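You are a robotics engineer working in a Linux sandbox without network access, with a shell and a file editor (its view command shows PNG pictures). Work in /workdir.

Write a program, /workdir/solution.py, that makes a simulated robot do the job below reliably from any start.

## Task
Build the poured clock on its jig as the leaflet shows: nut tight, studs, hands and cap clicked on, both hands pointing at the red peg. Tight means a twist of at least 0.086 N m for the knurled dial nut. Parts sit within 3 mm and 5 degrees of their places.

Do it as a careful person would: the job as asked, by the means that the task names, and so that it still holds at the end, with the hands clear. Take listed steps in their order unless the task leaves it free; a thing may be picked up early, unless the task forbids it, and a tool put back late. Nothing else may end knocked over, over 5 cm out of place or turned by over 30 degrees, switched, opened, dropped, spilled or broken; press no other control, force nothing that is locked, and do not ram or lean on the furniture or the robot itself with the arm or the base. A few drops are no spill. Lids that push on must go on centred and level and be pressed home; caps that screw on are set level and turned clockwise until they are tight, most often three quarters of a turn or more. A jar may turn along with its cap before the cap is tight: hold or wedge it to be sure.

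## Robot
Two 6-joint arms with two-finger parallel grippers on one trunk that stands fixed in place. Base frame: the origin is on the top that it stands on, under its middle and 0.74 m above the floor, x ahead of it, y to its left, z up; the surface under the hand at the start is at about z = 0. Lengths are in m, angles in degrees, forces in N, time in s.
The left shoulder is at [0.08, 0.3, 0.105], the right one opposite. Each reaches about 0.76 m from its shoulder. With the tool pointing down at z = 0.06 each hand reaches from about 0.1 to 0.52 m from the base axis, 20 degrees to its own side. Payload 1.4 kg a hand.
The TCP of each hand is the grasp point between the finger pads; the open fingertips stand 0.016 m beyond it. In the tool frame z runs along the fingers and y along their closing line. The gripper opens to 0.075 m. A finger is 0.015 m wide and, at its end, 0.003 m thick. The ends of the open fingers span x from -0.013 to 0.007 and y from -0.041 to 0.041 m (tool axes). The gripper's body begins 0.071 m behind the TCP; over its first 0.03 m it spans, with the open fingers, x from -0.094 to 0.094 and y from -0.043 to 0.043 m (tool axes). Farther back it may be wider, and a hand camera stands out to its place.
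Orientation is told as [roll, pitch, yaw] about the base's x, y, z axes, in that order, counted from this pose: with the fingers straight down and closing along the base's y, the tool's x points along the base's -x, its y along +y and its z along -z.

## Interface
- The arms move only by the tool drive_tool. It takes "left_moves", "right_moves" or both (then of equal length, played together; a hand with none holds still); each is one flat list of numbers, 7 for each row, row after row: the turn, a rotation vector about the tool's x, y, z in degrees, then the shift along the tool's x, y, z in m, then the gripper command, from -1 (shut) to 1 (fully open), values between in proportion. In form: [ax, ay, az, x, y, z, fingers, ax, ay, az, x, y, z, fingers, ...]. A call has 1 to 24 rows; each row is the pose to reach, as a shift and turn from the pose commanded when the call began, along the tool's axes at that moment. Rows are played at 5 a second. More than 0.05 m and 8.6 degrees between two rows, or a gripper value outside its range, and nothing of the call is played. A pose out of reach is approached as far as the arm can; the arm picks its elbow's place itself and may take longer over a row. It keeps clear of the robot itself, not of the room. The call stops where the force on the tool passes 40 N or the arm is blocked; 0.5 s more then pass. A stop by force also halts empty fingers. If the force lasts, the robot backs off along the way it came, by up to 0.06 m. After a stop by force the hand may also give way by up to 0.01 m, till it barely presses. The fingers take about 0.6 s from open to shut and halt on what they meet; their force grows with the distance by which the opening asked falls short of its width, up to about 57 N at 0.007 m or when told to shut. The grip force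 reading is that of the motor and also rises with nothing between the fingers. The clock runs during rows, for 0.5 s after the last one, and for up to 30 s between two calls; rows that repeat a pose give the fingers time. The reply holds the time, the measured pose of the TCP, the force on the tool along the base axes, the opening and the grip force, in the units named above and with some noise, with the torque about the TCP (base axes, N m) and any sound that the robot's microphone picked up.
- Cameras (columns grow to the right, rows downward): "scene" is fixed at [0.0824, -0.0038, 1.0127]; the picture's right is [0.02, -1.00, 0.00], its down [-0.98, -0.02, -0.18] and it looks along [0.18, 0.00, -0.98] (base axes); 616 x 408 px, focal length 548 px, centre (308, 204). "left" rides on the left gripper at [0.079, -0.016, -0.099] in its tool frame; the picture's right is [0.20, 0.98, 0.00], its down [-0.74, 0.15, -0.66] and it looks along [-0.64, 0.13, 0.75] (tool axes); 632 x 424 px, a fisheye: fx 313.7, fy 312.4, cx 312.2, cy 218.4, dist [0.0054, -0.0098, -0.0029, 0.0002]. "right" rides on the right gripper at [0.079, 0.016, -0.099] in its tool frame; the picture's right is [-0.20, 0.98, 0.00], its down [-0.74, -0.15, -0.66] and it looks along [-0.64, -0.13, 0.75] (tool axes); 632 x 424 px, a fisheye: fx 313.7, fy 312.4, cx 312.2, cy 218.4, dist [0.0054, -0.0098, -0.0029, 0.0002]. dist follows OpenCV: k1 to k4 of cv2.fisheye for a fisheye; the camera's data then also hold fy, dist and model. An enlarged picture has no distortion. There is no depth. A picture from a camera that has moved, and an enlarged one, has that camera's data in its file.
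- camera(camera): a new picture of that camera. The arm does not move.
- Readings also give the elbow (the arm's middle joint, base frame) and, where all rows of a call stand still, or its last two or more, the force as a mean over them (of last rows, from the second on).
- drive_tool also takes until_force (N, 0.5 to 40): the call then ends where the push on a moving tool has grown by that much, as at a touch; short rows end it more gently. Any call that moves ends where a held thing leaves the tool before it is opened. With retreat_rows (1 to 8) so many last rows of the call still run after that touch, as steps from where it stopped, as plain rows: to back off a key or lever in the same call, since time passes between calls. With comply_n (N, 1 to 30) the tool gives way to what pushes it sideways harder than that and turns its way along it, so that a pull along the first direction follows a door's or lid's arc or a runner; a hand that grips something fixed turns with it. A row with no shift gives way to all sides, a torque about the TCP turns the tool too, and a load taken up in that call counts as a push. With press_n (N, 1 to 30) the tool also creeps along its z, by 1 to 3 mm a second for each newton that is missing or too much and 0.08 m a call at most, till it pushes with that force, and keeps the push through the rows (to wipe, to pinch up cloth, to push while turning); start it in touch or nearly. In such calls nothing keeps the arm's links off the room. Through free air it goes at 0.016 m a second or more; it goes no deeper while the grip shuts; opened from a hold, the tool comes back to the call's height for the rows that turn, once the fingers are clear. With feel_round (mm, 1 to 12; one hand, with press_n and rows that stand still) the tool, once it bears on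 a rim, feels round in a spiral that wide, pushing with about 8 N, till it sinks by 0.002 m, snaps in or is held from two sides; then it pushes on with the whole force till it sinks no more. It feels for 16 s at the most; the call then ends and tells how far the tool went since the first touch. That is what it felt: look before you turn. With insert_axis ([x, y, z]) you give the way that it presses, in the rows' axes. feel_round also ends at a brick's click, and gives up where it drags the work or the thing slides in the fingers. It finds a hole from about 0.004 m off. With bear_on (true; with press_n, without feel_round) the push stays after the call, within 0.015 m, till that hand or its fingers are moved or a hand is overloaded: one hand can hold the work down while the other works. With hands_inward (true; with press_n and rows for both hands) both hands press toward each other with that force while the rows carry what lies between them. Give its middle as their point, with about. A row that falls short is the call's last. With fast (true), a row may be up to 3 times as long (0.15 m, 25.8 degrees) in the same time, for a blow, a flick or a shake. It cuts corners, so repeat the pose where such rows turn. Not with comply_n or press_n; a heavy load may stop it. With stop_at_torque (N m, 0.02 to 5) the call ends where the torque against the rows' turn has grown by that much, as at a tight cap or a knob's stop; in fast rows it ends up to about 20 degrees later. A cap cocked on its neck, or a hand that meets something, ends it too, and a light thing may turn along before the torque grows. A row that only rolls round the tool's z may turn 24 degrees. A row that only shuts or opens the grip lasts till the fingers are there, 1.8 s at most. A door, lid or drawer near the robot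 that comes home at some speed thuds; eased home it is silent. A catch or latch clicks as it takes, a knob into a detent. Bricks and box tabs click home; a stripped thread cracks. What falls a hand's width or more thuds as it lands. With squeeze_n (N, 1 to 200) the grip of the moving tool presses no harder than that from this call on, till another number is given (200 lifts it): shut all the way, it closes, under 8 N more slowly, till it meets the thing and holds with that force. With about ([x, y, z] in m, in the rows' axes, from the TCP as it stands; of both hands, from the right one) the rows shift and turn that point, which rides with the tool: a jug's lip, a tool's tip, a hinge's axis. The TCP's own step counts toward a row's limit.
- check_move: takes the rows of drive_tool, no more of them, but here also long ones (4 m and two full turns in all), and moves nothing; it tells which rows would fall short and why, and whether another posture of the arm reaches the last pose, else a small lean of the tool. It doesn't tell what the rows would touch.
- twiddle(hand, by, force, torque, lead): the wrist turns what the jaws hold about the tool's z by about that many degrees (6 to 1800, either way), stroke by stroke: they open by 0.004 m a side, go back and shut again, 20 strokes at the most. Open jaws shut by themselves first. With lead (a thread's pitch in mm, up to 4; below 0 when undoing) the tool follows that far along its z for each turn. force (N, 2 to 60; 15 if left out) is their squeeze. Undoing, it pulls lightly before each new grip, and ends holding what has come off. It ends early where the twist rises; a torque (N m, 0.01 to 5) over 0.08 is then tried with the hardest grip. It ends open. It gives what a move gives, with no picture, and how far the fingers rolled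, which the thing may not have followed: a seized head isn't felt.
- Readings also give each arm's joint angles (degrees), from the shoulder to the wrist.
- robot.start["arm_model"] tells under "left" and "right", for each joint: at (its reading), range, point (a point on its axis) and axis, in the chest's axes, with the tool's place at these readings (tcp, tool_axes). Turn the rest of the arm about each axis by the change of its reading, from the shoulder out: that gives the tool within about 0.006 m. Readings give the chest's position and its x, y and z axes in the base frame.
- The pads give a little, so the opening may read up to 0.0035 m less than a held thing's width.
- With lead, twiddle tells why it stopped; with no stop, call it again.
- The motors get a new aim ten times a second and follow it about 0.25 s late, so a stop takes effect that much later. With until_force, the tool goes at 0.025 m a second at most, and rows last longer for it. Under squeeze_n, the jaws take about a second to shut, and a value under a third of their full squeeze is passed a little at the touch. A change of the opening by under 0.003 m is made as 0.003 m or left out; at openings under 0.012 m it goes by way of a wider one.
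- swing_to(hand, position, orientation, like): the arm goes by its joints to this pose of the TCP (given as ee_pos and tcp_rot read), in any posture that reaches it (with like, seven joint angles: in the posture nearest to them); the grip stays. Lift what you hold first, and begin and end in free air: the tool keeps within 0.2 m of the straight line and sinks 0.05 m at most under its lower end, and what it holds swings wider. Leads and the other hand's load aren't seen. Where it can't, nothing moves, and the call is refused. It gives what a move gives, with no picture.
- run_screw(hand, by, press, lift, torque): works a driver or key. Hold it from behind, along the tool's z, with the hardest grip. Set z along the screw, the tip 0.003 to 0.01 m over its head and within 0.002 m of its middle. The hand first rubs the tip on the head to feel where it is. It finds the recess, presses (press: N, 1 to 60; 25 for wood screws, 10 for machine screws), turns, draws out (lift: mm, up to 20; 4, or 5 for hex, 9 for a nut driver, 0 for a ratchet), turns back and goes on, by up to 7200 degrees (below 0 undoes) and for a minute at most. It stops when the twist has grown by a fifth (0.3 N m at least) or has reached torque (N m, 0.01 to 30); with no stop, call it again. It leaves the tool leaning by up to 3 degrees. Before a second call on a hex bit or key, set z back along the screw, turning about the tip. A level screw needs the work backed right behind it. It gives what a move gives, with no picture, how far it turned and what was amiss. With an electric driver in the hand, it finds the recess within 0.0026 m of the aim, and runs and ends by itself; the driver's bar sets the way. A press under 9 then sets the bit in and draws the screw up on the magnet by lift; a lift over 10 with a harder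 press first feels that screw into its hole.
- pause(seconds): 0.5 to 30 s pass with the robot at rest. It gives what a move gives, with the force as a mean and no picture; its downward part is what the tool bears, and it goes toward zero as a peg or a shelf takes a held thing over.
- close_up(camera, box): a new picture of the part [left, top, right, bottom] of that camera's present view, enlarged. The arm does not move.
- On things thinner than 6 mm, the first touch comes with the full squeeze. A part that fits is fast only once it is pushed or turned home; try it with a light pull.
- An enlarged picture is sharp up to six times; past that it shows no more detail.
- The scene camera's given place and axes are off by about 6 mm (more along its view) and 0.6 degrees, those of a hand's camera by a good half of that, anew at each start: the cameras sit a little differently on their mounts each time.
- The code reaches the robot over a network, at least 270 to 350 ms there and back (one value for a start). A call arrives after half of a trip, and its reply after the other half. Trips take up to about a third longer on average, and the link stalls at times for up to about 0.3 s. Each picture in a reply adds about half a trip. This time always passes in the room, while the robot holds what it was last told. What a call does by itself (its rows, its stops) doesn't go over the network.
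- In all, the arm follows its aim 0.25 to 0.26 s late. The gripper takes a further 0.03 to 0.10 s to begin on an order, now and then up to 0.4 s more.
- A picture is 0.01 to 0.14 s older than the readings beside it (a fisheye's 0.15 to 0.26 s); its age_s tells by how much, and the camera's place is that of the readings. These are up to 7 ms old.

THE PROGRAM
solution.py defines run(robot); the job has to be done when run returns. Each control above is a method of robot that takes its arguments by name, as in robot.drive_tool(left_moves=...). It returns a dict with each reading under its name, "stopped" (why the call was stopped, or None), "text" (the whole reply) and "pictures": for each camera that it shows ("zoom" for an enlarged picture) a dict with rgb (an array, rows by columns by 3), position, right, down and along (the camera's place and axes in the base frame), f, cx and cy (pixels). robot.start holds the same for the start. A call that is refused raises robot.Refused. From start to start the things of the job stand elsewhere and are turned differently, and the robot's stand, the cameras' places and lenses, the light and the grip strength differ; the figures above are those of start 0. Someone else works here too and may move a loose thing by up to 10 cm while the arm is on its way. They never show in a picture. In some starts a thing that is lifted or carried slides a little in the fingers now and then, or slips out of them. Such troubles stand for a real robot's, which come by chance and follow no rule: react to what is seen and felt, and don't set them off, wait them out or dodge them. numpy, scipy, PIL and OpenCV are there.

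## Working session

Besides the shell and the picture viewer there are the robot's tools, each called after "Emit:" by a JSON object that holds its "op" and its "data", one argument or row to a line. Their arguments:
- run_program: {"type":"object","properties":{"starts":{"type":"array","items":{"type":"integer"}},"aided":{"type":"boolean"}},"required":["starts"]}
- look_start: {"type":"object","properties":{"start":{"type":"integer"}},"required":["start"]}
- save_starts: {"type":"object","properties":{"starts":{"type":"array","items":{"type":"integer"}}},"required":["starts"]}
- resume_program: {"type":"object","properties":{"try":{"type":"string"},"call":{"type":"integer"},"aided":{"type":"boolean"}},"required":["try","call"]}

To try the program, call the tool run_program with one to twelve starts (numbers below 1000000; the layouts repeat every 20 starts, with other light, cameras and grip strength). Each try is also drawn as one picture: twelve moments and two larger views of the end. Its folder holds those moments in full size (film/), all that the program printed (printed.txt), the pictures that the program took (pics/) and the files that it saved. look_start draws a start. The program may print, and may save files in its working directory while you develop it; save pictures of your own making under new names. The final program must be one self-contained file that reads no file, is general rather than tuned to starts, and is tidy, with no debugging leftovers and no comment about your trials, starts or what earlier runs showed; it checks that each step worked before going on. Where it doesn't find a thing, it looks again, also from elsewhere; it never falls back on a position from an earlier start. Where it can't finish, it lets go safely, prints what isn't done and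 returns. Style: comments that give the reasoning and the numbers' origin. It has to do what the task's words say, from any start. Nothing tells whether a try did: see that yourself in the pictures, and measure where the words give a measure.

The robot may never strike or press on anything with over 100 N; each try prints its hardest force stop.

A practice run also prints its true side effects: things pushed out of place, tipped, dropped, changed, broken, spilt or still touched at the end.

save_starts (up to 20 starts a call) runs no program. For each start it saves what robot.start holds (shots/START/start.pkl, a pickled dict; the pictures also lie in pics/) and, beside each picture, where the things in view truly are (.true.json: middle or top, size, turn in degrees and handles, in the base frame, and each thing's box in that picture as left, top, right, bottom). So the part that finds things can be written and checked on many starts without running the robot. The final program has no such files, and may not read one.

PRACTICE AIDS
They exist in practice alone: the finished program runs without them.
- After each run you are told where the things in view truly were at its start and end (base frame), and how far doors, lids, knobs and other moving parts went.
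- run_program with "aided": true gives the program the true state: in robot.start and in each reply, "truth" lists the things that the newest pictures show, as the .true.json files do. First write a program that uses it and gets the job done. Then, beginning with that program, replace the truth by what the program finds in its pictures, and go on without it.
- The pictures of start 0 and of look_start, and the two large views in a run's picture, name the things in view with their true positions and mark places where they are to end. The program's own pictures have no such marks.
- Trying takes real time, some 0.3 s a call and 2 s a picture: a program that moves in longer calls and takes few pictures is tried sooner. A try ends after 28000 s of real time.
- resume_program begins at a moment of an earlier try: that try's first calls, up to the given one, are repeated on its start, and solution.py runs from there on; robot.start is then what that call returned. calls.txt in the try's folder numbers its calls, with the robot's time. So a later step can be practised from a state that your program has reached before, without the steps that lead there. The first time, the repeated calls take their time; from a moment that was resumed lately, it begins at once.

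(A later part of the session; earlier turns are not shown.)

```bash
cd /workdir && cat src/h_bench.py
```

```text
# ---------------------------------------------------------------- choosing a grip

YAWS = range(-180, 180, 15)
TIP_CORNERS = np.array([[TIP_NEAR, 0, TIP_Z], [TIP_FAR, 0, TIP_Z]])
# For turning a part over: the point of the pads that takes it, and the middle of the round side that they take.
PAD, WAIST = TIP_CORNERS.mean(0) - 2.7 * MM * UP, 3.9 * MM * UP
LET_GO = 8 * MM  # how much wider than a part the fingers open to leave it


@functools.lru_cache(None)
def hand_points(opening):
    """Points on the fingers' edges and ends, close enough not to miss a pin, on the camera and on the body's far side."""
    points = []
    for up in np.r_[0, 2, 4:54:3, 54:70.1:1.5] * MM:
        far, thickness = finger_section(up)
        rim = (far, TIP_NEAR) if up > 0.02 else np.linspace(far, TIP_NEAR, 4 + int(up / 0.005))
        points += [(x, side * (opening / 2 + out), TIP_Z - up) for x in rim for side in (1, -1)
                   for out in np.linspace(0, thickness, 2 + int(thickness / 0.007))]
    points += [(x, y, z) for x, _, z in GRIPPER[3:5] for y in np.linspace(-0.03, 0.03, 13)]
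    points += [(-0.096, y, z) for y in np.linspace(-0.043, 0.043, 13) for z in np.arange(-0.11, -0.055, 0.004)]
    return np.array(points)


def tips_at(point, yaw, lean):
    """The tool pose whose fingertips cross the upright through point, with their lower corner level with it."""
    R = tool_axes(yaw, lean)
    near, far = TIP_CORNERS @ R.T
    crossing = far + (near - far) * (0.5 + 0.43 * np.sin(np.radians(lean)))
    return Pose(point - flat(crossing, min(near[2], far[2])), R)


def off_floor(pose, floor):
    """The tool pose, raised as far as the fingertips need to clear a floor."""
    return pose.moved(UP * max(floor + 1.2 * MM - (pose @ TIP_CORNERS)[:, 2].min(), 0))


def upright_grips(thing):
    """(cost, tool pose, opening) of the grips in which an upright thing can be mounted.

    A lean of 16 degrees suits the arms' reach best. A hand's hub sits firmly between the pads only at multiples of
    45 degrees to its blade; the fingers should keep off the blade, and the camera should see it.
    """
    kind = thing.kind
    if thing.shape is FACE:
        yield from face_grips(thing)
        return
    yaws = {0: dict.fromkeys(YAWS, 0), 90: dict.fromkeys(range(0, 360, 90), 0),
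            360: {-45: 0, 0: 0.3, 45: 0.8, 135: 1, -135: 1, 180: 1, 90: 3, -90: 3}}[kind.period]
    for yaw, lean in itertools.product(yaws, (16, 8, 24, 0, 32, -12)):
        cost = abs(lean - 16) / 6 + yaws[yaw]
        for extra, gap in ((0, 12 * MM), (3, 7 * MM)):
            yield cost + extra, thing.pose @ tips_at(UP * kind.tips, yaw, lean), kind.width + gap


def face_grips(face):
    """The face is far wider than the jaws. One fingertip's corner goes into a stud hole, the other takes the rim."""
    lean, opening, depth = 35, 31 * MM, 5 * MM - face.kind.tips
    slope = np.tan(np.radians(lean))
    for hole, side in itertools.product(range(0, 360, 90), (90, -90)):
        R = tool_axes(hole + side, lean)
        # The corner is shifted so that the part of it that dips under the surface lies in the middle of the hole.
        corner = (heading(hole) * (0.062 + opening / 2) + UP * face.kind.tips
                  - heading(hole + side) * depth * (1 / slope - slope) / 2)
        yield 0, face.pose @ Pose(corner - R @ TIP_CORNERS[0], R), opening


def centred(thing, tool, pose):
    """A gripped thing's pose, shifted into the middle between the pads; only the face is not held round its axis."""
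    across = tool.R[:, 1]
    return pose.moved(across * (across @ (tool.p - pose @ WAIST)) * (thing.shape is not FACE))


def pad_grips(thing, yaws, leans):
    """(cost, tool pose, opening) of grips that take a thing round its waist, however it rests."""
    for yaw, lean, (cost, gap) in itertools.product(yaws, leans, ((0, 12 * MM), (3, 7 * MM))):
        R = tool_axes(yaw, lean)
        yield cost, off_floor(Pose(thing.pose @ WAIST - R @ PAD, R), thing.floor), thing.kind.width + gap


def turning_grips(thing, back=(-32, -28, -24, -20), forth=(36, 40, 44, 48)):
    """Grips from which leaning the hand the other way turns the thing toward upright.

    The fingers' far corners touch the table at a lean of -37 degrees, and the camera at 52.
    """
    if tilt_of(thing.pose) > 135:
        return list(pad_grips(thing, YAWS, (*back, *forth)))
    top = bearing(thing.pose.R[:, 2])
    return [*pad_grips(thing, [top], back), *pad_grips(thing, [top + 180], forth)]


def carrying_grips(thing):
    """Grips that only have to move a thing. The jaws swing a lying one round if they meet it askew."""
    if not thing.kind.tilts:
        return upright_grips(thing)
    return [(cost + 6 * abs(grip.R[:, 1] @ thing.pose.R[:, 2]), grip, opening)
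            for cost, grip, opening in pad_grips(thing, YAWS, (0, 16, -16, -24, -32))]


def cheapest(options):
    """The options whose first entry, their cost, is finite, in order of that cost."""
    return sorted((option for option in options if option[0] < np.inf), key=lambda option: option[0])


class Planner:
    """Rates the poses of one arm among the things as they stand now."""

    def __init__(self, arm, things):
        self.arm, self.things, self.costs, self.reachable = arm, things, {}, {}

    @staticmethod
    def key(pose):
        return (*np.round(pose.p / (2 * MM)), *np.round(pose.R[:, :2].ravel() * 30))

    def cost(self, pose, opening):
        """0 with 4 mm of room and 10 degrees to every joint's limit, more with less, infinite without."""
        key = (*self.key(pose), opening)
        if key not in self.costs:
            self.costs[key] = np.inf
            # The fingertips are meant to be near their floor, so their room is taken 4 mm higher. The rest of
            # the hand is not, and it is given twice the room.
            points = hand_points(opening)
            tips = points[:, 2] > TIP_Z - 0.012
            touching, higher = gaps(np.array([pose @ points, pose @ points + 4 * MM * UP]), self.things)
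            room = min(higher[tips].min(), touching[~tips].min() / 2 + MM)
            if touching.min() > 0 and room > 0.8 * MM and touching[points[:, 2] < -0.02].min() > 3 * MM:
                slack = min(self.arm.slack(pose), self.arm.slack(pose.moved(UP * 0.025)))
                twist = wrap(bearing(np.cross(pose.R[:, 1], UP)) - bearing(self.arm.outward(pose.p)))
                # The robot holds the camera about 50 mm off the arm's upright axis.
                inward = max(0.075 - min(length(self.arm.outward(p)) for p in pose @ GRIPPER), 0)
                if slack > 1 and (covered := length(self.arm.aside(pose))) < 0.029:
                    self.costs[key] = (2 * max(4 - room / MM, 0) + 0.3 * max(10 - slack, 0) + abs(twist) / 90
                                       + 150 * (inward + covered))
        return self.costs[key]

    def can_reach(self, pose):
        key = self.key(pose)
        if key not in self.reachable:
            self.reachable[key] = self.arm.can_reach(pose)
        return self.reachable[key]

    def plan(self, thing, grips, goals):
        """The cheapest (grip, opening, goal, tool pose there) that is clear at both ends, or None.

        goals gives (cost, pose of the thing) for each way that the thing may be held.
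        """
        starts = [(extra + self.cost(grip, opening), grip, opening) for extra, grip, opening in grips]
        best, least = None, np.inf
        for cost, grip, opening in cheapest(starts):
            held = grip.inv() @ thing.pose
            for more, goal in cheapest(goals(held) if cost < least else []):
                if cost + more >= least:
                    break
                end = goal @ held.inv()
                total = cost + more + self.cost(end, thing.kind.width + LET_GO)
                if total < least - 0.1 and self.can_reach(grip) and self.can_reach(end):
                    best, least = (grip, opening, goal, end), total
        note("plan", thing.kind.name, float(least), *((best[0], best[1] * 1000, best[3]) if best else ()))
        return best


# ---------------------------------------------------------------- the things on the table

SEEN = 0.3  # an outline's score from which a thing counts as seen; chance gives up to 0.2


class Bench:
    """Keeps track of the things, and finds, turns and takes the loose ones."""

    def __init__(self, cell):
        self.cell = cell
        self.fixed = []  # the jig, the board and what is mounted
        self.loose = {}  # by name: the sightings, likeliest first
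        self.keep_out = []
        self.awkward = []  # places at which no useful grip was found
        self.doubtful = []  # places at which the fingers have shut on nothing
        pictures = tour(cell)
        calibrate(cell, pictures)
        self.sort_out(pictures)

    def mounted(self, name):
        return [thing for thing in self.fixed if thing.kind.name == name]

    def others(self, thing=None):
        """All things but this one, without the unlikely sightings."""
        likely = [other for name, seen in self.loose.items() for other in seen[:KINDS[name].count - len(self.mounted(name))]]
        return [other for other in self.fixed + likely if other is not thing]

    def hiding(self, thing):
        return [other for other in self.others(thing) if other.kind.name != "board" or thing.floor > 0]

    def follow(self, overview, kind):
        """Find the jig or the board. If it has been moved since it was last seen, what is mounted has gone along."""
        riders = [thing for thing in self.fixed if (thing.shape is BOARD) == (kind.shape is BOARD)]
        seen = overview.find(kind, [], [(kind.level, 0)])[:1]
        if not riders:
            self.fixed += seen
            return
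        before = self.mounted(kind.name)[0].pose
        fits = [overview.outlined(kind, pose, []) for pose in [before] + [thing.pose for thing in seen]]
        score, now = fits[-1] if fits[-1][0] > fits[0][0] + 0.05 else fits[0]
        note("follow", kind.name, *[f[0] for f in fits], (now.pose.p - before.p) * 1000)
        if score < CHANCE and kind.shape is not BOARD:
            raise Lost("the clock is not seen to sit on its jig")
        if score > CHANCE and length(flat(now.pose.p - before.p)) > 3 * MM:
            motion = about(before.p, UP * (bearing(now.pose.R[:, 0]) - bearing(before.R[:, 0]))).moved(flat(now.pose.p - before.p))
            for thing in riders:
                thing.pose = motion @ thing.pose

    def sort_out(self, pictures):
        """Find all that is not mounted yet. Once the face is on, it hides the jig and is looked for in its stead."""
        overview, self.loose = Overview(pictures, self.cell.arms, self.cell.roofs), {}
        for kind in (DIAL if self.mounted("face") else KINDS["jig"], KINDS["board"]):
            self.follow(overview, kind)
        for name, kind in KINDS.items():
            if kind.width and len(self.mounted(name)) < kind.count:
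                # What has slipped from the fingers may lie on the mounted face, or on the table in the shade.
                levels = [(kind.level, 0)] + [(0.048, 0)] * len(self.mounted("face"))
                levels += [(0.006, 0.45)] * (kind.shape not in (FACE, MOVEMENT))
                self.loose[name] = overview.find(kind, self.others(), levels)
        self.keep_out = [Thing(None, Pose(flat(arm.model.point[0])), shape=FOOT) for arm in self.cell.arms.values()]
        for board in self.mounted("board"):
            self.keep_out.append(Thing(None, Pose([(board.pose @ BOARD.points)[:, 0].max(), 0, 0]), shape=BEYOND))

    def look_round(self):
        self.sort_out(tour(self.cell))

    def the(self, name):
        """The jig, the board or a part that is mounted."""
        if not self.mounted(name):
            self.look_round()
        if not self.mounted(name):
            raise Trouble(f"the {name} is nowhere to be seen")
        return self.mounted(name)[0]

    def planner(self, arm, thing):
        return Planner(arm, self.others(thing) + self.keep_out)

    def use(self, hand):
        """This arm, with the other one out of its way."""
        other = self.cell.arms["left" if hand == "right" else "right"]
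        if other.side * other.pose.p[1] < 0.35:
            park(other)
        return self.cell.arms[hand]

    # ------------------------------------------------------------ looking

    def look(self, arm, things, margin):
        """A close-up of as much of the things as lies near the hand."""
        if arm.load is not None:
            arm.load.pose = arm.pose @ arm.load.held
        points = np.vstack([thing.pose @ thing.shape.points for thing in things])
        distance = np.linalg.norm(points - arm.pose.p, axis=1)
        return Edges(arm.close_up(points[distance < max(0.085, np.percentile(distance, 20))], margin + 2 * MM))

    def spot(self, arm, thing, reach, needed=SEEN, yaws=(0,)):
        """Measure a resting thing anew; it is lost if it is not within reach."""
        edges, tilted = self.look(arm, [thing], reach), tilt_of(thing.pose) > 1
        aslant = tilted and thing.shape is MOVEMENT
        # In a flat view, a slight error of the camera's height would pass for a long shift along the floor.
        grazing = unit(edges.picture.pose.p - thing.pose.p)[2] < 0.3
        spread = [2 * aslant, 2 * aslant, 3 * bool(thing.kind.period or tilted), 3, 3, 1.0 * (aslant or grazing)]
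        poses = [about(thing.pose.p, UP * yaw) @ thing.pose for yaw in yaws]
        score, pose = fit(edges, thing.shape, poses, reach, spread, self.hiding(thing))
        note("spot", thing.kind.name, score, pose.p * 1000, tilt_of(pose), (pose.p - thing.pose.p) * 1000)
        if score < needed:
            raise Lost(f"the {thing.kind.name} is not where it was seen")
        if score > CHANCE:
            thing.pose = pose

    def face_toward(self, arm, thing, lean, beyond=0.0):
        """Bring the camera to a clear view of a thing; the more the hand leans, the flatter is the view.

        beyond: how far the fingertips stand past the thing, so that they hide less of it.
        """
        planner = self.planner(arm, thing)
        over, views = flat(thing.middle, (thing.pose @ thing.shape.points)[:, 2].max() + 0.015), []
        for yaw, other_lean, lift in itertools.product(YAWS, range(-16, 45, 12), (0, 0.025)):
            pose = tips_at(over + heading(yaw) * beyond + UP * lift, yaw, other_lean)
            sight = np.linspace(over - 0.018 * UP, pose @ arm.eye.p, 40)[3:]
            hidden = gaps(sight, planner.things).min() < 2 * MM
            views.append((abs(other_lean - lean) / 6 + 12 * hidden + 120 * lift + planner.cost(pose, 0.05), pose))
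        view = next((pose for _, pose in cheapest(views) if arm.can_reach(pose)), None)
        if view is None:
            raise Lost(f"the {thing.kind.name} is out of reach")
        arm.travel(view, FULL_OPENING if thing.kind.width > 0.025 else 0.05)

    def posture(self, arm, thing):
        """Find how a part rests that can tumble. A view from above places it; a flat one shows which end is up."""
        views = []
        for lean in (8, 44):
            self.face_toward(arm, thing, lean)
            views.append(self.look(arm, [thing], 10 * MM))
        # The two scores of a true fit mostly add up to 1.3 or more; chance on the face's swirls stays under 1.
        posture = Posture(thing, views, self.hiding(thing))
        evidence, *scores, pose = posture.on_floor(self.fixed)
        note("posture", thing.kind.name, *scores, pose.p * 1000, tilt_of(pose), (pose.p - thing.pose.p) * 1000, evidence)
        if sum(scores) < 1.3:
            free = posture.anyhow()
            note("NOTE free posture", *free[1:3], free[3].p * 1000, tilt_of(free[3]), free[0])
            # The white ring round an empty hole of the face passes for a stud that is sunk into it.
            if free[0] > 1.25 * evidence and gaps(free[3] @ WAIST, self.fixed) > MM:
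                _, *scores, pose = free
                lowest = (pose @ thing.shape.points)[:, 2].min()
                thing.floor = min(floors_at(thing.kind, pose.p, self.fixed), key=lambda z: abs(z - lowest))
        if min(scores) < CHANCE or sum(scores) < 1:
            raise Lost(f"the {thing.kind.name} is not where it was seen")
        thing.pose = pose

    def examine(self, arm, thing):
        """Go and see in close-ups whether a sighting is true, and how the thing rests."""
        kind = thing.kind
        if kind.tilts:
            self.posture(arm, thing)
        else:
            self.face_toward(arm, thing, 8)
            self.spot(arm, thing, 10 * MM, yaws=(0, -5, 5) if kind.period else (0,))
        if any(length(flat(other.middle - thing.middle)) < 0.7 * kind.width for other in self.mounted(kind.name)):
            raise Lost(f"that {kind.name} is mounted already")
        thing.lay = thing.pose

    def locate(self, name):
        """The arm for a thing of this name, and the thing as it rests now; looks round again if none is seen."""
        for _ in range(3):
            for thing in sorted(self.loose[name], key=lambda thing: sum(length(thing.middle - p) < 0.01 for p in self.doubtful)):
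                arm = self.use("left" if thing.pose.p[1] > 0.14 or name == "face" else "right")
                try:
                    self.examine(arm, thing)
                    return arm, thing
                except Lost:
                    self.loose[name].remove(thing)
            self.look_round()
        raise Trouble(f"the {name} is nowhere to be seen")

    def check_hold(self, arm, edges=None, hidden_by=()):
        """Measure how the load sits in the fingers. If it has slid, it has gone down and swung about the pads."""
        thing = arm.load
        edges = edges or self.look(arm, [thing], 4 * MM)
        tool = edges.picture.tool
        before, across = centred(thing, tool, tool @ thing.held), unit(flat(tool.R[:, 1]))
        frame, spread = np.column_stack([np.cross(across, UP), across, UP]), [1.5, 1.5, 1, 0.4, 0.3, 0.3]
        score, pose = refine([edges], thing.shape, before, spread, hidden_by, frame=frame)
        if thing.shape in (HOUR, MINUTE):  # a hand can also spin, which only its blade shows
            spun = [refine([edges], thing.shape, pose @ Pose(R=turn(UP * spin)), spread, hidden_by, frame=frame)
                    for spin in range(-18, 19, 3)]
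            score, pose = max(spun, key=lambda entry: explained(edges, thing.shape, *entry, hidden_by))
        note("hold", thing.kind.name, score, frame.T @ (pose.p - before.p) * 1000, frame.T @ turn_of(pose.R @ before.R.T))
        if score < 0.68 + 0.07 * bool(thing.kind.period):
            slid = [(about(tool @ PAD, swing * across) @ pose).moved(-UP * drop * MM)
                    for swing in range(-30, 31, 6) for drop in np.arange(-2, 7, 0.5)]
            fits = [refine([edges], thing.shape, start, spread, hidden_by, frame=frame)
                    for start in search(edges, thing.shape, slid, 0, hidden_by)[:3]]
            if thing.kind.period:  # the face also sags and a hand rolls, which moves their far edges a long way
                loose = [3, 3, 2, 1, 1, 3] if thing.shape is FACE else [3, 3, 3, 1, 0.3, 1]
                fits.append(refine([edges], thing.shape, before, loose, hidden_by, FAR_REACHES, frame))
            other_score, other = max(fits, key=lambda entry: entry[0], default=(0, pose))
            if other_score > max(score + (0.04 if thing.kind.period else 0.1), SEEN):
                score, pose = other_score, other
                note("NOTE slid", thing.kind.name, score, frame.T @ (pose.p - before.p) * 1000, frame.T @ turn_of(pose.R @ before.R.T))
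        thing.held = tool.inv() @ pose
        thing.pose = tool @ thing.held

    # ------------------------------------------------------------ taking and leaving

    def grip(self, arm, thing, grip, opening, square=True):
        """Shut the fingers on the thing, looking at it again on the way down. square: the pads meet it squarely."""
        kind, local = thing.kind, thing.pose.inv() @ grip
        hover = 8 * MM + min((thing.pose @ thing.shape.points)[:, 2].max() - (grip @ TIP_CORNERS)[:, 2].min(), 0.014)
        aside = arm.aside(grip)
        arm.travel(grip.moved(UP * hover + aside), opening, shake=0.3)
        self.spot(arm, thing, 5 * MM, needed=0 if aside.any() else SEEN)  # the face's rim may hide it from here
        grip = thing.pose @ local
        arm.go(grip.moved(UP * (hover - 3 * MM) + aside), shake=0.3)
        arm.go(grip.moved(-UP * 0.5 * MM), stride=2 * MM, touch=True, shake=0.3)
        if arm.pose.p[2] < grip.p[2] - 0.8 * MM:  # from so low a grip the fingertips would meet the seat first
            arm.go(grip.moved(UP * (grip.p[2] - arm.pose.p[2] - 0.5 * MM)), touch=True, shake=0.3)
        note("miss", (arm.pose.p - grip.p) * 1000)
        if arm.pose.p[2] - grip.p[2] > 2.2 * MM:
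            arm.blocked.append(grip)
            raise Lost(f"the fingers do not get down to the {kind.name}")
        arm.set_fingers(0, 7, squeeze_n=kind.squeeze)
        note("width", arm.width * 1000)
        if not -5 * MM < arm.width - kind.width < 4 * MM:
            arm.set_fingers(opening, 4)
            arm.blocked.append(grip)
            self.doubtful.append(thing.middle)
            raise Lost(f"the fingers have missed the {kind.name}")
        thing.pose = centred(thing, arm.pose, thing.pose)
        if square:
            self.spot(arm, thing, 2 * MM, needed=0)
        arm.load, thing.held = thing, arm.pose.inv() @ thing.pose

    def take(self, arm, thing, grip, opening, square=True):
        self.grip(arm, thing, grip, opening, square)
        self.loose[thing.kind.name].remove(thing)
        arm.go(arm.pose.moved(UP * 0.014 + arm.aside(arm.pose)), stride=3.5 * MM)
        if square:
            self.check_hold(arm)

    def release(self, arm):
        """Stop pressing, open the fingers a little and rise off the thing."""
        thing = arm.load
        arm.go(arm.pose, touch=True)
        thing.pose, arm.load = arm.pose @ thing.held, None
        arm.set_fingers(0.031 if thing.shape is FACE else thing.kind.width + LET_GO, 4)
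        arm.go(arm.pose.moved(UP * 0.022), stride=6 * MM)

    def clear_places(self, arm, thing):
        """The places nearest to a thing that are level and bare all round it, and where a hand can lean any way."""
        places, things = GRID[::20, ::20].reshape(-1, 3), self.others(thing) + self.keep_out
        places = [p for p in places if 0.19 < length(arm.outward(p)) < 0.33 and -0.48 < p[1] * -arm.side < 0.02
                  and p[0] > 0.12 and length(p) > 0.175 and all(length(p - spot) > 0.04 for spot in self.awkward)]
        size = np.linalg.norm(thing.shape.points[:, :2], axis=1).max() + 0.016
        around, found = np.array([heading(angle) * size * part for angle in YAWS for part in (0.3, 0.65, 1)]), []
        for place in sorted(places, key=lambda p: length(p - thing.pose.p)):
            for z in (0, BOARD.blocks[0][2]):
                under, *over = gaps(np.array([flat(place, level) + around for level in (z - MM, z + MM, DIAL.level - MM)]), things)
                if np.min(over) > 0 > under.max():
                    found.append(flat(place, z))
        return found[:10]

    def resting_goals(self, arm, thing, tilt, planner):
        """For Planner.plan: poses in which to set a thing down, so that it settles at this tilt.

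        A stud stands safely only in the rack. Anything that is still to be turned needs room for the next grip.
        """
        kind = thing.kind
        if kind.shape is FACE:  # it goes back where it lay, turned a good way toward the peg
            missing = bearing(self.the("jig").pose.R[:, 0]) - bearing(thing.lay.R[:, 0])
            return lambda held: [(abs(wrap(missing - angle)) / 20, about(thing.lay.p, UP * angle) @ thing.lay) for angle in YAWS]
        holes = [hole for hole in rack_holes(self.the("board")) if gaps(hole + 4 * MM * UP, self.others(thing)) > 2 * MM]
        in_rack = kind.shape is STUD and tilt == 0
        places = holes if in_rack else self.clear_places(arm, thing)

        @functools.lru_cache(None)
        def next_cost(index, top):
            lying = Thing(kind, kind.resting(places[index], turn(UP * top) @ turn([0, 90, 0])), places[index][2])
            return min([20] + [planner.cost(grip, opening) for _, grip, opening in turning_grips(lying, [-28], [44])])

        def goals(held):
            misses = {lean: abs(tilt_of(Pose(R=tool_axes(0, lean)) @ held) - tilt) for lean in range(-32, 49, 4)}
            for lean, yaw in itertools.product(sorted(misses, key=lambda a: misses[a] + abs(a) / 50)[:5], YAWS):
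                R = tool_axes(yaw, lean) @ held.R
                for index, place in enumerate(places if misses[lean] < 27 else ()):
                    goal = kind.resting(place, R)
                    if in_rack:  # the stem in the hole, and the head's lower edge on the rack
                        goal = Pose(place + flat(2.5 * MM * R[:, 2], 7 * MM * length(R[:2, 2])), R)
                    later = next_cost(index, round(bearing(R[:, 2]) / 15) * 15) if tilt == 90 else 0
                    yield misses[lean] / 2 + later, off_floor(goal @ held.inv(), place[2]) @ held
        return goals

    def set_down(self, arm, goal, end):
        """Leave the load at a resting goal, with the tool at end; it becomes the first sighting of its kind."""
        thing = arm.load
        end = end.moved(flat(goal @ thing.kind.middle - end @ thing.held @ thing.kind.middle))
        arm.travel(end.moved(UP * 8 * MM), shake=0.3)
        arm.go(end.moved(-UP * MM), stride=1.5 * MM, touch=True, shake=0.3)
        if thing.shape is STUD and tilt_of(goal) < 45:
            circle(arm, end.moved(-UP * MM))
        note("set down", (arm.pose.p - end.p) * 1000, arm.reading("wrist_force"))
        self.release(arm)
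        thing.floor = min(floors_at(thing.kind, thing.middle, self.fixed), key=lambda z: abs(z - goal.p[2]))
        if not thing.kind.tilts:
            thing.pose = Pose(flat(thing.pose.p, thing.floor), turn(UP * bearing(thing.pose.R[:, 0])))
        self.loose[thing.kind.name].insert(0, thing)

    def put_away(self):
        """Let go of whatever is held; a loose thing is set down at a clear place."""
        for arm in self.cell.arms.values():
            if arm.load in self.fixed:
                self.release(arm)
            elif arm.load is not None:
                thing = arm.load
                arm.go(*arm.route(arm.pose)[:3])
                planner = self.planner(arm, thing)
                for tilt in (quarter_of(arm.pose @ thing.held), 0, *thing.kind.tilts):
                    ends = [(cost + planner.cost(end := goal @ thing.held.inv(), thing.kind.width + LET_GO), goal, end)
                            for cost, goal in self.resting_goals(arm, thing, tilt, planner)(thing.held)]
                    place = next((place for _, *place in cheapest(ends) if planner.can_reach(place[1])), None)
                    if place:
                        self.set_down(arm, *place)
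                        break
                else:
                    raise Trouble(f"there is no place to put the {thing.kind.name} down")

    def fetch(self, name, seats):
        """Take a thing in a grip that suits one of the seats; returns the arm and that seat.

        A thing that has tumbled is turned a quarter at a time: taken with the hand leaning one way, and set down
        with it leaning the other way. A thing in a tight spot is first carried to a clear one.
        """
        for _ in range(8):
            arm, thing = self.locate(name)
            planner, tilt, square = self.planner(arm, thing), quarter_of(thing.pose), True
            if tilt == 0:
                plan = planner.plan(thing, upright_grips(thing), lambda held: [(0, seat) for seat in seats])
                if plan:
                    self.take(arm, thing, *plan[:2])
                    return arm, plan[2]
            else:
                plan = planner.plan(thing, turning_grips(thing), self.resting_goals(arm, thing, tilt - 90, planner))
            if not plan:
                self.awkward.append(flat(thing.middle))
                square = abs(thing.pose.R[2, 2]) > 0.95
                for goal_tilt in [tilt] + [90] * (not square):
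                    plan = plan or planner.plan(thing, carrying_grips(thing), self.resting_goals(arm, thing, goal_tilt, planner))
            if not plan:
                raise Trouble(f"there is no way to grip the {name}")
            self.take(arm, thing, *plan[:2], square)
            self.set_down(arm, *plan[2:])
        raise Trouble(f"the {name} does not come to stand upright")


def circle(arm, pose):
    """Rub round in a spiral from 3 mm out to the middle: a part that rests on a rim drops in on the way."""
    arm.go(*[pose.moved(heading(90 * row) * 3 * MM * (1 - row / 22)) for row in range(23)], touch=True)
```

```bash
cd /workdir && cat src/b_calib.py src/f_survey.py
```

```text
# ---------------------------------------------------------------- self-calibration

def hand_mask(pictures):
    """Pixels of a hand camera that show the room: the gripper and the lens's rim are dark in most pictures."""
    grey = np.percentile([cv2.cvtColor(p.rgb, cv2.COLOR_RGB2GRAY) for p in pictures], 75, axis=0)
    return cv2.erode((grey > 0.6 * np.median(grey[:150])).astype(np.uint8), np.ones((13, 13), np.uint8))


def landmarks(picture, mask):
    """SIFT points as (pixels, descriptors): of the plain picture, and of the table seen as from straight above."""
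    sift = cv2.SIFT_create(900, contrastThreshold=0.02, enable_precise_upscale=True)
    grey = cv2.cvtColor(picture.rgb, cv2.COLOR_RGB2GRAY)
    step, half = 0.8 * MM, 420
    def table(pixels):
        offset = (pixels - half) * [step, -step]
        return flat(picture.pose.p, 0.01) + np.concatenate([offset, 0 * offset[..., :1]], -1)
    grid = np.stack(np.meshgrid(np.arange(2 * half), np.arange(2 * half)), -1)
    source = picture.project(table(grid)).astype(np.float32)
    seen = cv2.remap(mask, source, None, cv2.INTER_NEAREST) * (np.linalg.norm(grid - half, axis=-1) < half)
    plan = cv2.remap(grey, source, None, cv2.INTER_CUBIC)
    found = []
    for image, valid, back in ((grey, mask, lambda uv: uv),
                               (plan, cv2.erode(seen.astype(np.uint8), np.ones((9, 9), np.uint8)),
                                lambda uv: picture.project(table(uv)))):
        points, descriptors = sift.detectAndCompute(image, valid)
        if len(points) < 2:
            found.append((np.zeros((0, 3)), np.zeros((0, 128), np.float32)))
        else:
            found.append((picture.rays(back(np.array([p.pt for p in points]))), descriptors))
    return found


def tracks_between(pictures, masks):
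    """Points seen in three or more pictures, as arrays of (track, picture, ray)."""
    marks = [landmarks(p, masks[p.hand]) for p in pictures]
    parent = {}
    def root(key):
        while parent.setdefault(key, key) != key:
            key = parent[key]
        return key
    matcher = cv2.BFMatcher()
    for i, j in itertools.combinations(range(len(pictures)), 2):
        pairs = []
        for kind in (0, 1):
            if min(len(marks[i][kind][0]), len(marks[j][kind][0])) > 1:
                pairs += [(kind, m.queryIdx, m.trainIdx)
                          for m, other in matcher.knnMatch(marks[i][kind][1], marks[j][kind][1], k=2)
                          if m.distance < 0.7 * other.distance]
        if len(pairs) < 15:
            continue
        a = np.array([marks[i][kind][0][m] for kind, m, _ in pairs])
        b = np.array([marks[j][kind][0][n] for kind, _, n in pairs])
        _, agree = cv2.findEssentialMat(a[:, :2] / a[:, 2:], b[:, :2] / b[:, 2:], np.eye(3), cv2.RANSAC, 0.999, 0.003)
        if agree is not None and agree.sum() >= 12:
            for kind, m, n in itertools.compress(pairs, agree.ravel()):
                parent[root((i, kind, m))] = root((j, kind, n))
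    groups = {}
    for key in list(parent):
        groups.setdefault(root(key), []).append(key)
    groups = [g for g in groups.values() if len(g) >= 3 and len({key[0] for key in g}) == len(g)]
    seen = [(track, i, marks[i][kind][0][m]) for track, group in enumerate(groups) for i, kind, m in group]
    return [np.array(column) for column in zip(*seen)]


def table_points(points):
    """Which points are paint spots on the table: those in the fullest plane within 15 mm and 4 degrees of z = 0."""
    levels, best = np.arange(-15, 15, 0.5)[:, None] * MM, []
    for slope in itertools.product(np.arange(-0.07, 0.07, 0.004), np.arange(-0.02, 0.02, 0.002)):
        above = np.abs(points[:, 2] - (points[:, :2] - [0.3, 0]) @ slope - levels)
        fullness = np.maximum(1 - above / (1.5 * MM), 0).sum(1)
        best.append((fullness.max(), above[fullness.argmax()] < 2.5 * MM))
    return max(best, key=lambda entry: entry[0])[1]


def adjust_bundle(pictures, models, tracks):
    """Fit both arms' errors so that the pictures agree on the points they share, with the table at z = 0.

    Each picture may also lie a little off the model, as the joints have play.
    Returns the median miss in pixels.
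    """
    track, shot, ray = tracks
    count, n, k = track.max() + 1, len(pictures), len(ERROR_MEAN)
    spread = np.r_[np.tile(ERROR_SPREAD, 2), np.tile([0.07, 0.07, 0.15, 0.5 * MM, 0.5 * MM, 0.3 * MM], n)]
    mean = np.r_[np.tile(ERROR_MEAN, 2), np.zeros(6 * n)]
    state = np.zeros(len(spread))  # in units of the spread

    def cameras():
        """Poses, and their derivatives (turn in radians, shift) by the state."""
        values, poses, slope = mean + state * spread, [], np.zeros((n, 6, len(state)))
        for i, picture in enumerate(pictures):
            first, own = k * HANDS.index(picture.hand), slice(2 * k + 6 * i, 2 * k + 6 * i + 6)
            errors, model = values[first:first + k], models[picture.hand]
            pose = model.camera(picture.q, picture.given, errors)
            if i not in slopes:
                nudged = [model.camera(picture.q, picture.given, errors + d) for d in np.diag(0.01 * ERROR_SPREAD)]
                slopes[i] = 100 * np.array([np.r_[np.radians(turn_of(c.R @ pose.R.T)), c.p - pose.p] for c in nudged]).T
            slope[i, :, first:first + k] = slopes[i]
            slope[i, :, own] = np.diag(np.r_[np.radians(spread[own][:3]), spread[own][3:]])
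            poses.append(Pose(pose.p + values[own][3:], turn(values[own][:3]) @ pose.R))
        return np.array([c.R for c in poses]), np.array([c.p for c in poses]), slope

    def home_miss(state):
        """The readings are good to some millimetres at the start pose; that ties the fit to the base frame."""
        errors = (mean + state * spread)[:2 * k].reshape(2, k)
        return np.ravel([models[hand].correction(models[hand].home, own) @ models[hand].tool.p - models[hand].tool.p
                         for hand, own in zip(HANDS, errors)]) / (4 * MM)

    def by_track(values):
        total = np.zeros((count,) + values.shape[1:])
        np.add.at(total, track, values)
        return total

    slopes, points = {}, None
    home_slope = np.array([home_miss(d) - home_miss(state) for d in 0.01 * np.eye(len(state))]).T / 0.01
    # The limit beyond which a miss (radians) counts as a false match shrinks as the fit settles.
    for lap, limit in enumerate([0.05] * 3 + [0.015] * 3 + [0.005] * 3 + [0.002] * 7):
        R, p, slope = cameras()
        sight = np.einsum("nij,nj->ni", R[shot], ray)
        if lap < 4:
            across = np.eye(3) - sight[:, :, None] * sight[:, None, :]
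            points = np.linalg.solve(by_track(across) + 1e-4 * np.eye(3),
                                     by_track(across @ p[shot][..., None]) + [[0.35e-4], [0], [0]])[..., 0]
        toward = points[track] - p[shot]
        far = np.maximum(np.linalg.norm(toward, axis=1), 0.05)
        miss = unit(toward) - sight
        size = np.linalg.norm(miss, axis=1)
        weight = 1 / np.sqrt(1 + (size / limit) ** 2) / max(0.002, limit / 3)
        by_point = (np.eye(3) - toward[:, :, None] * toward[:, None, :] / far[:, None, None] ** 2)
        by_point *= (weight / far)[:, None, None]
        by_camera = np.concatenate([skew(sight) * weight[:, None, None], -by_point], 2)
        miss = (miss * weight[:, None])[..., None]
        point_normal = by_track(by_point.transpose(0, 2, 1) @ by_point) + 4 * np.eye(3)
        point_pull = by_track(by_point.transpose(0, 2, 1) @ miss)
        if lap >= 7:
            on_table = (table_points(points) if lap < 12 else np.abs(points[:, 2]) < 1.5 * MM) / (1 * MM) ** 2
            point_normal[:, 2, 2] += on_table
            point_pull[:, 2, 0] += on_table * points[:, 2]
        # Schur complement: the points are eliminated, leaving a small system in the state.
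        camera_normal, camera_pull, mixed = np.zeros((n, 6, n, 6)), np.zeros((n, 6, 1)), np.zeros((count, n, 6, 3))
        np.add.at(camera_normal, (shot, slice(None), shot), by_camera.transpose(0, 2, 1) @ by_camera)
        np.add.at(camera_pull, shot, by_camera.transpose(0, 2, 1) @ miss)
        mixed[track, shot] = by_camera.transpose(0, 2, 1) @ by_point
        mixed, inverse = mixed.reshape(count, 6 * n, 3), np.linalg.inv(point_normal)
        normal = camera_normal.reshape(6 * n, -1) - np.tensordot(mixed @ inverse, mixed, ([0, 2], [0, 2]))
        pull = camera_pull.ravel() - (mixed @ inverse @ point_pull).sum(0).ravel()
        slope = slope.reshape(6 * n, -1)
        step = -np.linalg.solve(slope.T @ normal @ slope + home_slope.T @ home_slope + np.eye(len(state)),
                                slope.T @ pull + home_slope.T @ home_miss(state) + state)
        state = state + step
        points = points - (inverse @ (point_pull + mixed.transpose(0, 2, 1) @ (slope @ step)[:, None]))[..., 0]
    for i, hand in enumerate(HANDS):
        models[hand].errors = (mean + state * spread)[i * k:(i + 1) * k]
    for picture, axes, place in zip(pictures, *cameras()[:2]):
        picture.pose = Pose(place, axes)
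    note("bundle", count, len(track), "table", int((on_table > 0).sum()), "play rms", state[2 * k:].reshape(-1, 6).std(0),
         "\n per pic", np.bincount(shot[size < 0.003], minlength=n), "\n z", np.histogram(points[points[:, 0] < 0.44, 2] / MM, np.arange(-3.5, 40))[0])
    return float(np.median(size) * pictures[0].focal[0])


# ---------------------------------------------------------------- the survey

# Views for the right hand, mirrored for the left: x, y, z (m), then yaw, lean and roll (degrees). They cover the
# table and vary every joint. The fingertips stay over 90 mm high, as the arms are not calibrated yet.
SURVEY = [(0.33, -0.25, 0.12, 0, 25, 0), (0.33, -0.27, 0.13, 0, 0, -25), (0.28, -0.31, 0.12, -85, 0, 0),
          (0.25, -0.33, 0.15, -85, 30, 0), (0.21, -0.38, 0.15, 0, 0, 0), (0.20, -0.20, 0.15, 0, 0, 0),
          (0.29, -0.25, 0.11, 0, 0, 0), (0.30, -0.22, 0.12, 90, 0, 0), (0.26, -0.20, 0.15, 100, 30, 0),
          (0.30, 0.0, 0.115, 110, 5, 0), (0.31, 0.02, 0.12, 50, 30, 0), (0.29, 0.0, 0.115, 0, 5, 0),
          (0.28, -0.02, 0.115, -45, 0, 0)]


def view_pose(arm, x, y, z, yaw, lean, roll):
    flip = -arm.side
    return Pose([x, flip * y, z], tool_axes(flip * yaw, lean, flip * roll))


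def park(arm):
    arm.travel(view_pose(arm, 0.22, -0.42, 0.12, -30, 15, 0), FULL_OPENING)


def tour(cell):
    """Pictures of the whole table, by one arm after the other."""
    pictures = []
    for arm in sorted(cell.arms.values(), key=lambda arm: abs(arm.pose.p[1])):
        for view in SURVEY:
            arm.travel(view_pose(arm, *view), FULL_OPENING, shake=0.3)
            pictures.append(arm.picture())
        park(arm)
    return pictures


def calibrate(cell, pictures):
    """Calibrate both arms on the table's own marks, and put the pictures' cameras where they truly were."""
    own = {hand: [picture for picture in pictures if picture.hand == hand] for hand in HANDS}
    tracks = tracks_between(pictures, masks := {hand: hand_mask(own[hand]) for hand in HANDS})
    miss = adjust_bundle(pictures, {hand: arm.model for hand, arm in cell.arms.items()}, tracks)
    note("bundle miss", miss)
    for hand, arm in cell.arms.items():
        arm.aim, arm.mask, arm.table = None, masks[hand], table_tint(own[hand], masks[hand])
        # The TCP's reading is off by a constant millimetre or so, which the camera's given place does not share.
        system = np.vstack([np.c_[picture.read.R, np.eye(3)] for picture in own[hand]])
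        offsets = np.concatenate([picture.given.p - picture.read.p for picture in own[hand]])
        arm.mount.p, arm.bias = np.split(np.linalg.lstsq(system, offsets, rcond=None)[0], 2)
        views = [Edges(arm.close_up(arm.pose @ [0, side * 0.0385, 0.01], 0.014)) for side in (1, -1)]
        tool = views[0].picture.tool
        score, fingers = refine(views, FINGER, tool, [0.1, 0.1, 0.1, 3, 3, 3], reaches=FAR_REACHES[1:])
        arm.fix = tool.inv() @ fingers
        note(hand, "fix", score, arm.fix.p * 1000, arm.bias * 1000)
        for picture in own[hand]:
            picture.tool = picture.pose @ arm.eye.inv()
```

```bash
cd /workdir && cat t42.py lib.py t19.py | head -60; grep -n "class Edges" -A28 src/d_fit.py; ls runs/044_start50 | head -20; tail -5 runs/044_start50/dbg.txt; cat runs/044_start50/printed.txt | tail -5
```

```text
from t41 import *
from multiprocessing import Pool
src=open('src/b_calib.py').read().replace("        if lap >= 7:\n","        DBG.append(points.copy())\n        if lap >= 7:\n"); DBG=[]; exec(src); note=lambda *w:0
def plane(P):
    k=np.ones(len(P),bool)
    for lim in (4,2,1,1):
        A=np.c_[np.ones(len(P)),(P[:,:2]-np.median(P[:,:2],0))/100]; c=np.linalg.lstsq(A[k],P[k,2],rcond=None)[0]; k=np.abs(A@c-P[:,2])<lim
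    return c
def job(run):
    b,ps,tr=setup(run); old=b.cell.arms['right'].model.errors.copy(); m=adjust_bundle(ps,{h:a.model for h,a in b.cell.arms.items()},tr)
    P=DBG[-1]*1000; f=b.loose['face'][0].pose.p*1000; F=P[(np.linalg.norm(P[:,:2]-f[:2],axis=1)<75)&(np.abs(P[:,2]-35)<6)]
    P7=DBG[7]*1000; T=table_points(DBG[7])
    return f"{run[-7:]} n={T.sum()}/{(np.abs(P[:,2])<1.5).sum()} t7={plane(P7[T])} face={plane(F)} {m:.2f}"
if __name__=='__main__':
    rs=sys.argv[1:] or [os.path.basename(r) for r in sorted(glob.glob('runs/03[579]*'))]
    print('\n'.join(Pool(6).map(job,rs)))
import glob,pickle,sys,os
exec(''.join(open(f).read() for f in sorted(glob.glob('/workdir/src/*.py'))))
np.set_printoptions(precision=2,suppress=True,linewidth=200)
def note(*w): print(*[f'{x:.2f}' if isinstance(x,float) else x for x in w])
from mont import mont
def rundir(r=None):
    return sorted(glob.glob('/workdir/runs/*' if r is None else f'/workdir/runs/{r}' if '_' in str(r) else f'/workdir/runs/{int(r):03d}_*'))[-1]
def load(r,n=None):
    if n is None: return [load(r,int(os.path.basename(f)[:4])) for f in sorted(glob.glob(rundir(r)+'/pk/*.pkl'))]
    d=pickle.load(open(f'{rundir(r)}/pk/{n:04d}.pkl','rb')); p=Picture(d['data']); p.pose=Pose(*d['pose']); p.tool=Pose(*d['tool'])
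    p.hand=d['hand']; p.q=d['q']; p.width=p.opening=d['width']; p.n=n; p.truth=d['truth']; return p
def bgr(p,gamma=1,label=True):
    im=(255*(p.rgb[:,:,::-1]/255.)**gamma).astype(np.uint8).copy()
    if label and hasattr(p,'n'): cv2.putText(im,str(p.n),(5,22),0,0.8,(0,255,255),2)
    return im
def dots(im,uv,col=(0,255,0),r=1):
    for u in np.reshape(uv,(-1,2)):
        if np.all(np.abs(u)<5000): cv2.circle(im,tuple(int(round(x*16)) for x in u),int(r*16),col,-1,cv2.LINE_AA,4)
    return im
def overlay(p,items,gamma=1,im=None):
    im=bgr(p,gamma) if im is None else im; e=Edges(p)
    for it in items: dots(im,e.outline(*it)[1])
    return im
class FakeRobot:
    def __init__(s,n=6): s.start=pickle.load(open(f'/workdir/shots/{n}/start.pkl','rb'))
def survey_of(n):
    d=pickle.load(open(f'/workdir/sv/{n}.pkl','rb')); out=[]
    for k,(p_,R_) in d['poses'].items():
        e=pickle.load(open(f"{d['dir']}/pk/{k:04d}.pkl",'rb')); p=Picture(e['data']); p.pose=Pose(p_,R_); p.hand=e['hand']; p.q=e['q']; p.n=k; p.opening=e['width']
        p.tool=Pose(*e['tool']); p.tool=p.pose@Pose(*e['pose']).inv()@p.tool; out.append(p)
    return out
from lib import *
import lib,sys,re,io
np.set_printoptions(precision=2,suppress=True)
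class U(pickle.Unpickler):
    def find_class(s,m,n): return getattr(lib,n) if hasattr(lib,n) and 'numpy' not in m else super().find_class(m,n)
    def persistent_load(s,p): return getattr(lib,p[1]) if p[0]=='g' else KINDS[p[1]] if p[0]=='k' else None
def ck(r,i): return U(open(f'/workdir/runs/{r}/ck{i}.pkl','rb')).load()[0]
if __name__=='__main__':
  for r in sys.argv[1:]:
    b=ck(r,0)
    for h in HANDS:
        arm=b.cell.arms[h]; rows=[]
        for f in sorted(glob.glob(f'runs/{r}/pk/*.pkl')):
132:class Edges:
133-    """A picture prepared for outline fitting."""
134-
135-    def __init__(self, picture):
136-        self.picture = picture
137-        self.image = cv2.GaussianBlur(np.sqrt(picture.rgb.astype(np.float32) + 8), (0, 0), 1.2)
138-        gx, gy = (cv2.Sobel(self.image, cv2.CV_32F, dx, 1 - dx, scale=0.125) for dx in (1, 0))
139-        xx, yy, xy = (gx * gx).sum(2), (gy * gy).sum(2), (gx * gy).sum(2)
140-        # The slope that counts as half an edge: well over the grain, which the flattest quarter of the picture shows.
141-        self.floor = max(4 * np.sqrt(np.percentile(xx + yy, 25)), 0.04)
142-        # Edge direction as a doubled angle, so that clutter averages out to nothing.
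143-        self.field = np.dstack([xx - yy, 2 * xy]) / (xx + yy + self.floor ** 2)[..., None]
144-        self.blurred = {}
145-
146-    def outline(self, shape, pose, hidden_by=()):
147-        """The shape's visible edge points in the base frame, their pixels and the edges' normals there."""
148-        picture = self.picture
149-        points, directions = shape.edges(pose.inv() @ picture.pose.p)
150-        points, directions = pose @ points, directions @ pose.R.T
151-        pixels = picture.project(points)
152-        along = picture.project(points + 0.1 * MM * directions) - pixels
153-        keep = picture.inside(pixels, 4)
154-        if shape is not FINGER:
155-            keep &= ~behind_fingers(picture.tool.inv() @ points, picture.tool.inv() @ picture.pose.p, picture.opening)
156-        nearer = points + MM * unit(picture.pose.p - points)  # so that a surface does not hide what rests on it
157-        for other in hidden_by:
158-            keep &= ~other.shape.hides(other.pose.inv() @ nearer, other.pose.inv() @ picture.pose.p, -0.3 * MM)
159-        return points[keep], pixels[keep], unit(along[keep])[:, ::-1] * [1, -1]
160-
calls.log
calls.txt
dbg.txt
film
film.png
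pics
pk
printed.txt
solution.py
[80]   seen movement 1.12 [ 342.4 -167.3    9. ] 13.52 0.00
[80]   seen washer 1.73 [ 306.3 -264.2   16. ] 0.00 0.00
[80]   seen minute hand 1.35 [ 342.6 -321.7   16. ] -4.08 0.00
[80]   seen minute hand 0.91 [ 371.3 -268.8   16. ] -1.08 0.00
[80]   seen minute hand 0.52 [ 399.8 -330.5    9. ] 173.83 0.00
```

```bash
cd /workdir && cat src/a_core.py | sed -n 1,227p
```

```text
import contextlib
import functools
import itertools
import re

import cv2
import numpy as np
from scipy.spatial.transform import Rotation

MM = 0.001
UP = np.array([0.0, 0.0, 1.0])
HANDS = ("right", "left")


class Trouble(Exception):
    """A step that cannot be finished."""


class Lost(Trouble):
    """A thing is not where it should be, or has left the fingers."""


class Stuck(Trouble):
    """A move does not work out, though it may from another grip."""


def note(*words):
    """Dev log (replaced in development)."""


# ---------------------------------------------------------------- geometry

def unit(v):
    v = np.asarray(v, float)
    return v / np.maximum(np.linalg.norm(v, axis=-1, keepdims=True), 1e-12)


def length(v):
    return float(np.linalg.norm(v))


def turn(vector):
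    """Rotation matrix of a rotation vector in degrees."""
    return Rotation.from_rotvec(vector, degrees=True).as_matrix()


def turn_of(matrix):
    return Rotation.from_matrix(matrix).as_rotvec(degrees=True)


def wrap(angle, period=360.0):
    return (angle + period / 2) % period - period / 2


def heading(angle):
    return np.array([np.cos(np.radians(angle)), np.sin(np.radians(angle)), 0.0])


def bearing(v):
    return float(np.degrees(np.arctan2(v[1], v[0])))


def flat(v, z=0.0):
    return np.array([v[0], v[1], z])


def skew(v):
    return np.cross(np.eye(3), np.asarray(v)[..., None, :])


class Pose:
    """A frame: place p and axes R (columns)."""

    def __init__(self, p=(0, 0, 0), R=None):
        self.p = np.array(p, float)
        self.R = np.eye(3) if R is None else np.array(R, float)

    def __matmul__(self, other):
        if isinstance(other, Pose):
            return Pose(self.p + self.R @ other.p, self.R @ other.R)
        return np.asarray(other, float) @ self.R.T + self.p

    def inv(self):
        return Pose(-self.R.T @ self.p, self.R.T)

    def moved(self, shift):
        return Pose(self.p + shift, self.R)

    def toward(self, other, part):
        return Pose(self.p + part * (other.p - self.p), turn(part * turn_of(other.R @ self.R.T)) @ self.R)


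def about(point, vector):
    """The turn by a rotation vector round a point."""
    R = turn(vector)
    return Pose(point - R @ point, R)


FINGERS_DOWN = np.diag([-1.0, 1.0, -1.0])


def tool_axes(yaw, lean=0.0, roll=0.0):
    """Tool axes with the camera looking along yaw; lean swings the fingertips that way, roll to its left."""
    return turn([0, 0, yaw]) @ turn([0, -lean, 0]) @ turn([roll, 0, 0]) @ FINGERS_DOWN


# ---------------------------------------------------------------- pictures

class Picture:
    """A picture with its lens and the pose of its camera (columns: right, down, along)."""

    def __init__(self, data):
        self.rgb = data["rgb"]
        axes = np.column_stack([data["right"], data["down"], data["along"]])
        self.given = Pose(data["position"], Rotation.from_matrix(axes).as_matrix())
        self.pose = self.given
        self.focal = np.array([data["f"], data.get("fy", data["f"])])
        self.centre = np.array([data["cx"], data["cy"]])
        self.dist = np.array(data["dist"]) if data.get("model") == "fisheye" else None
        self.size = np.array(self.rgb.shape[1::-1])

    def _stretch(self, angle):
        return 1 + sum(k * angle ** (2 * i + 2) for i, k in enumerate(self.dist))

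    def pixels_of(self, v):
        """Pixels of directions in the camera's axes."""
        if self.dist is None:
            return self.centre + self.focal * v[..., :2] / np.maximum(v[..., 2:], 1e-4)
        off_axis = np.linalg.norm(v[..., :2], axis=-1, keepdims=True)
        angle = np.minimum(np.arctan2(off_axis, v[..., 2:]), 1.5)
        return self.centre + self.focal * angle * self._stretch(angle) * unit(v[..., :2])

    def project(self, points):
        return self.pixels_of(self.pose.inv() @ points)

    def rays(self, pixels):
        """Unit directions, in the camera's axes, of pixels."""
        v = (np.asarray(pixels, float) - self.centre) / self.focal
        if self.dist is None:
            return unit(np.concatenate([v, np.ones_like(v[..., :1])], -1))
        angle = bent = np.linalg.norm(v, axis=-1, keepdims=True)
        for _ in range(6):
            angle = bent / self._stretch(angle)
        return np.concatenate([np.sin(angle) * unit(v), np.cos(angle)], -1)

    def on_level(self, pixels, z):
        """Where the pixels' rays meet the level z."""
        d = self.rays(pixels) @ self.pose.R.T
        return self.pose.p + d * (z - self.pose.p[2]) / np.minimum(d[..., 2:], -1e-3)

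    def inside(self, pixels, margin=0):
        return np.all((pixels >= margin) & (pixels <= self.size - 1 - margin), axis=-1)


def sample(image, pixels):
    """Bilinear values of an image at an (n, m, 2) array of pixels."""
    return cv2.remap(image, np.asarray(pixels, np.float32), None, cv2.INTER_LINEAR, borderMode=cv2.BORDER_REPLICATE)


# ---------------------------------------------------------------- arm model

JOINTS = [0, 1, 3, 4, 5, 6]  # the third of the seven readings is no joint on these arms

# Layout of an arm's error vector, and how large each kind is expected to be.
OFFSET, SAG, BASE_TURN, BASE_SHIFT, MOUNT_TURN, MOUNT_SHIFT = (
    slice(0, 6), slice(6, 12), slice(12, 15), slice(15, 18), slice(18, 21), slice(21, 24))
ERROR_SPREAD = np.r_[[2.5] * 6, 0.001, 0.05, 0.1, 0.2, 0.2, 0.2, 1.0, 1.0, 0.01, [15 * MM] * 3, [0.3] * 3, [5 * MM] * 3]
ERROR_MEAN = np.r_[[0.0] * 6, 0.0, 0.04, 0.08, 0.4, 0.5, 0.4, [0.0] * 12]


class ArmModel:
    """Kinematics of one arm, and the errors between its motors' readings and its true pose."""

    def __init__(self, spec, chest):
        self.axis = unit(np.array(spec["axis"])[JOINTS]) @ chest.R.T
        self.point = chest @ np.array(spec["point"])[JOINTS]
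        self.home = np.array(spec["at"])[JOINTS]
        self.low, self.high = np.array(spec["range"])[JOINTS].T
        self.tool = chest @ Pose(spec["tcp"], Rotation.from_matrix(np.transpose(spec["tool_axes"])).as_matrix())
        self.errors = ERROR_MEAN.copy()

    def chain(self, q):
        """Axes, axis points and tool pose at the readings q."""
        turns = turn(self.axis * (q - self.home)[:, None])
        moved, axes, points = Pose(), [], []
        for axis, point, R in zip(self.axis, self.point, turns):
            axes.append(moved.R @ axis)
            points.append(moved @ point)
            moved = moved @ Pose(point - R @ point, R)
        return np.array(axes), np.array(points), moved @ self.tool

    def correction(self, q, errors=None):
        """The small motion that takes the tool from where it is read to where it is."""
        errors = self.errors if errors is None else errors
        axes, points, tool = self.chain(q)
        # Rough link masses (kg); only the shape of the load matters, as the sag per N m is fitted.
        masses = [(1, 1.3, points[1:3].mean(0)), (2, 0.9, points[2:4].mean(0)), (3, 0.4, points[3:5].mean(0)),
                  (5, 1.0, tool @ [-0.043, 0, -0.11])]
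        load = np.zeros(6)
        for last, mass, middle in masses:
            load[:last + 1] += np.sum(np.cross(middle - points, -9.8 * mass * UP) * axes, 1)[:last + 1]
        total = about(points[0], errors[BASE_TURN]).moved(errors[BASE_SHIFT])
        for point, R in zip(points, turn(axes * (errors[OFFSET] + errors[SAG] * load)[:, None])):
            total = total @ Pose(point - R @ point, R)
        return total

    def camera(self, q, given, errors=None):
        """True pose of the hand camera from its given one."""
        errors = self.errors if errors is None else errors
        return self.correction(q, errors) @ given @ Pose(errors[MOUNT_SHIFT], turn(errors[MOUNT_TURN]))

    def solve(self, pose, q):
        """Readings that put the read tool at pose (Newton's method from q, limits ignored), or None."""
        q = np.array(q, float)
        for _ in range(40):
            axes, points, tool = self.chain(q)
            miss = np.r_[pose.p - tool.p, 0.2 * np.radians(turn_of(pose.R @ tool.R.T))]
            if length(miss) < 0.05 * MM:
                return q
            jacobian = np.c_[np.cross(axes, tool.p - points), 0.2 * axes].T
            step = np.degrees(np.linalg.solve(jacobian.T @ jacobian + 1e-6 * np.eye(6), jacobian.T @ miss))
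            q += step / max(1.0, np.abs(step).max() / 20)
        return None

    def slack(self, q):
        """Degrees left to the nearest joint limit."""
        return -np.inf if q is None else float(np.minimum(q - self.low, self.high - q).min())
```

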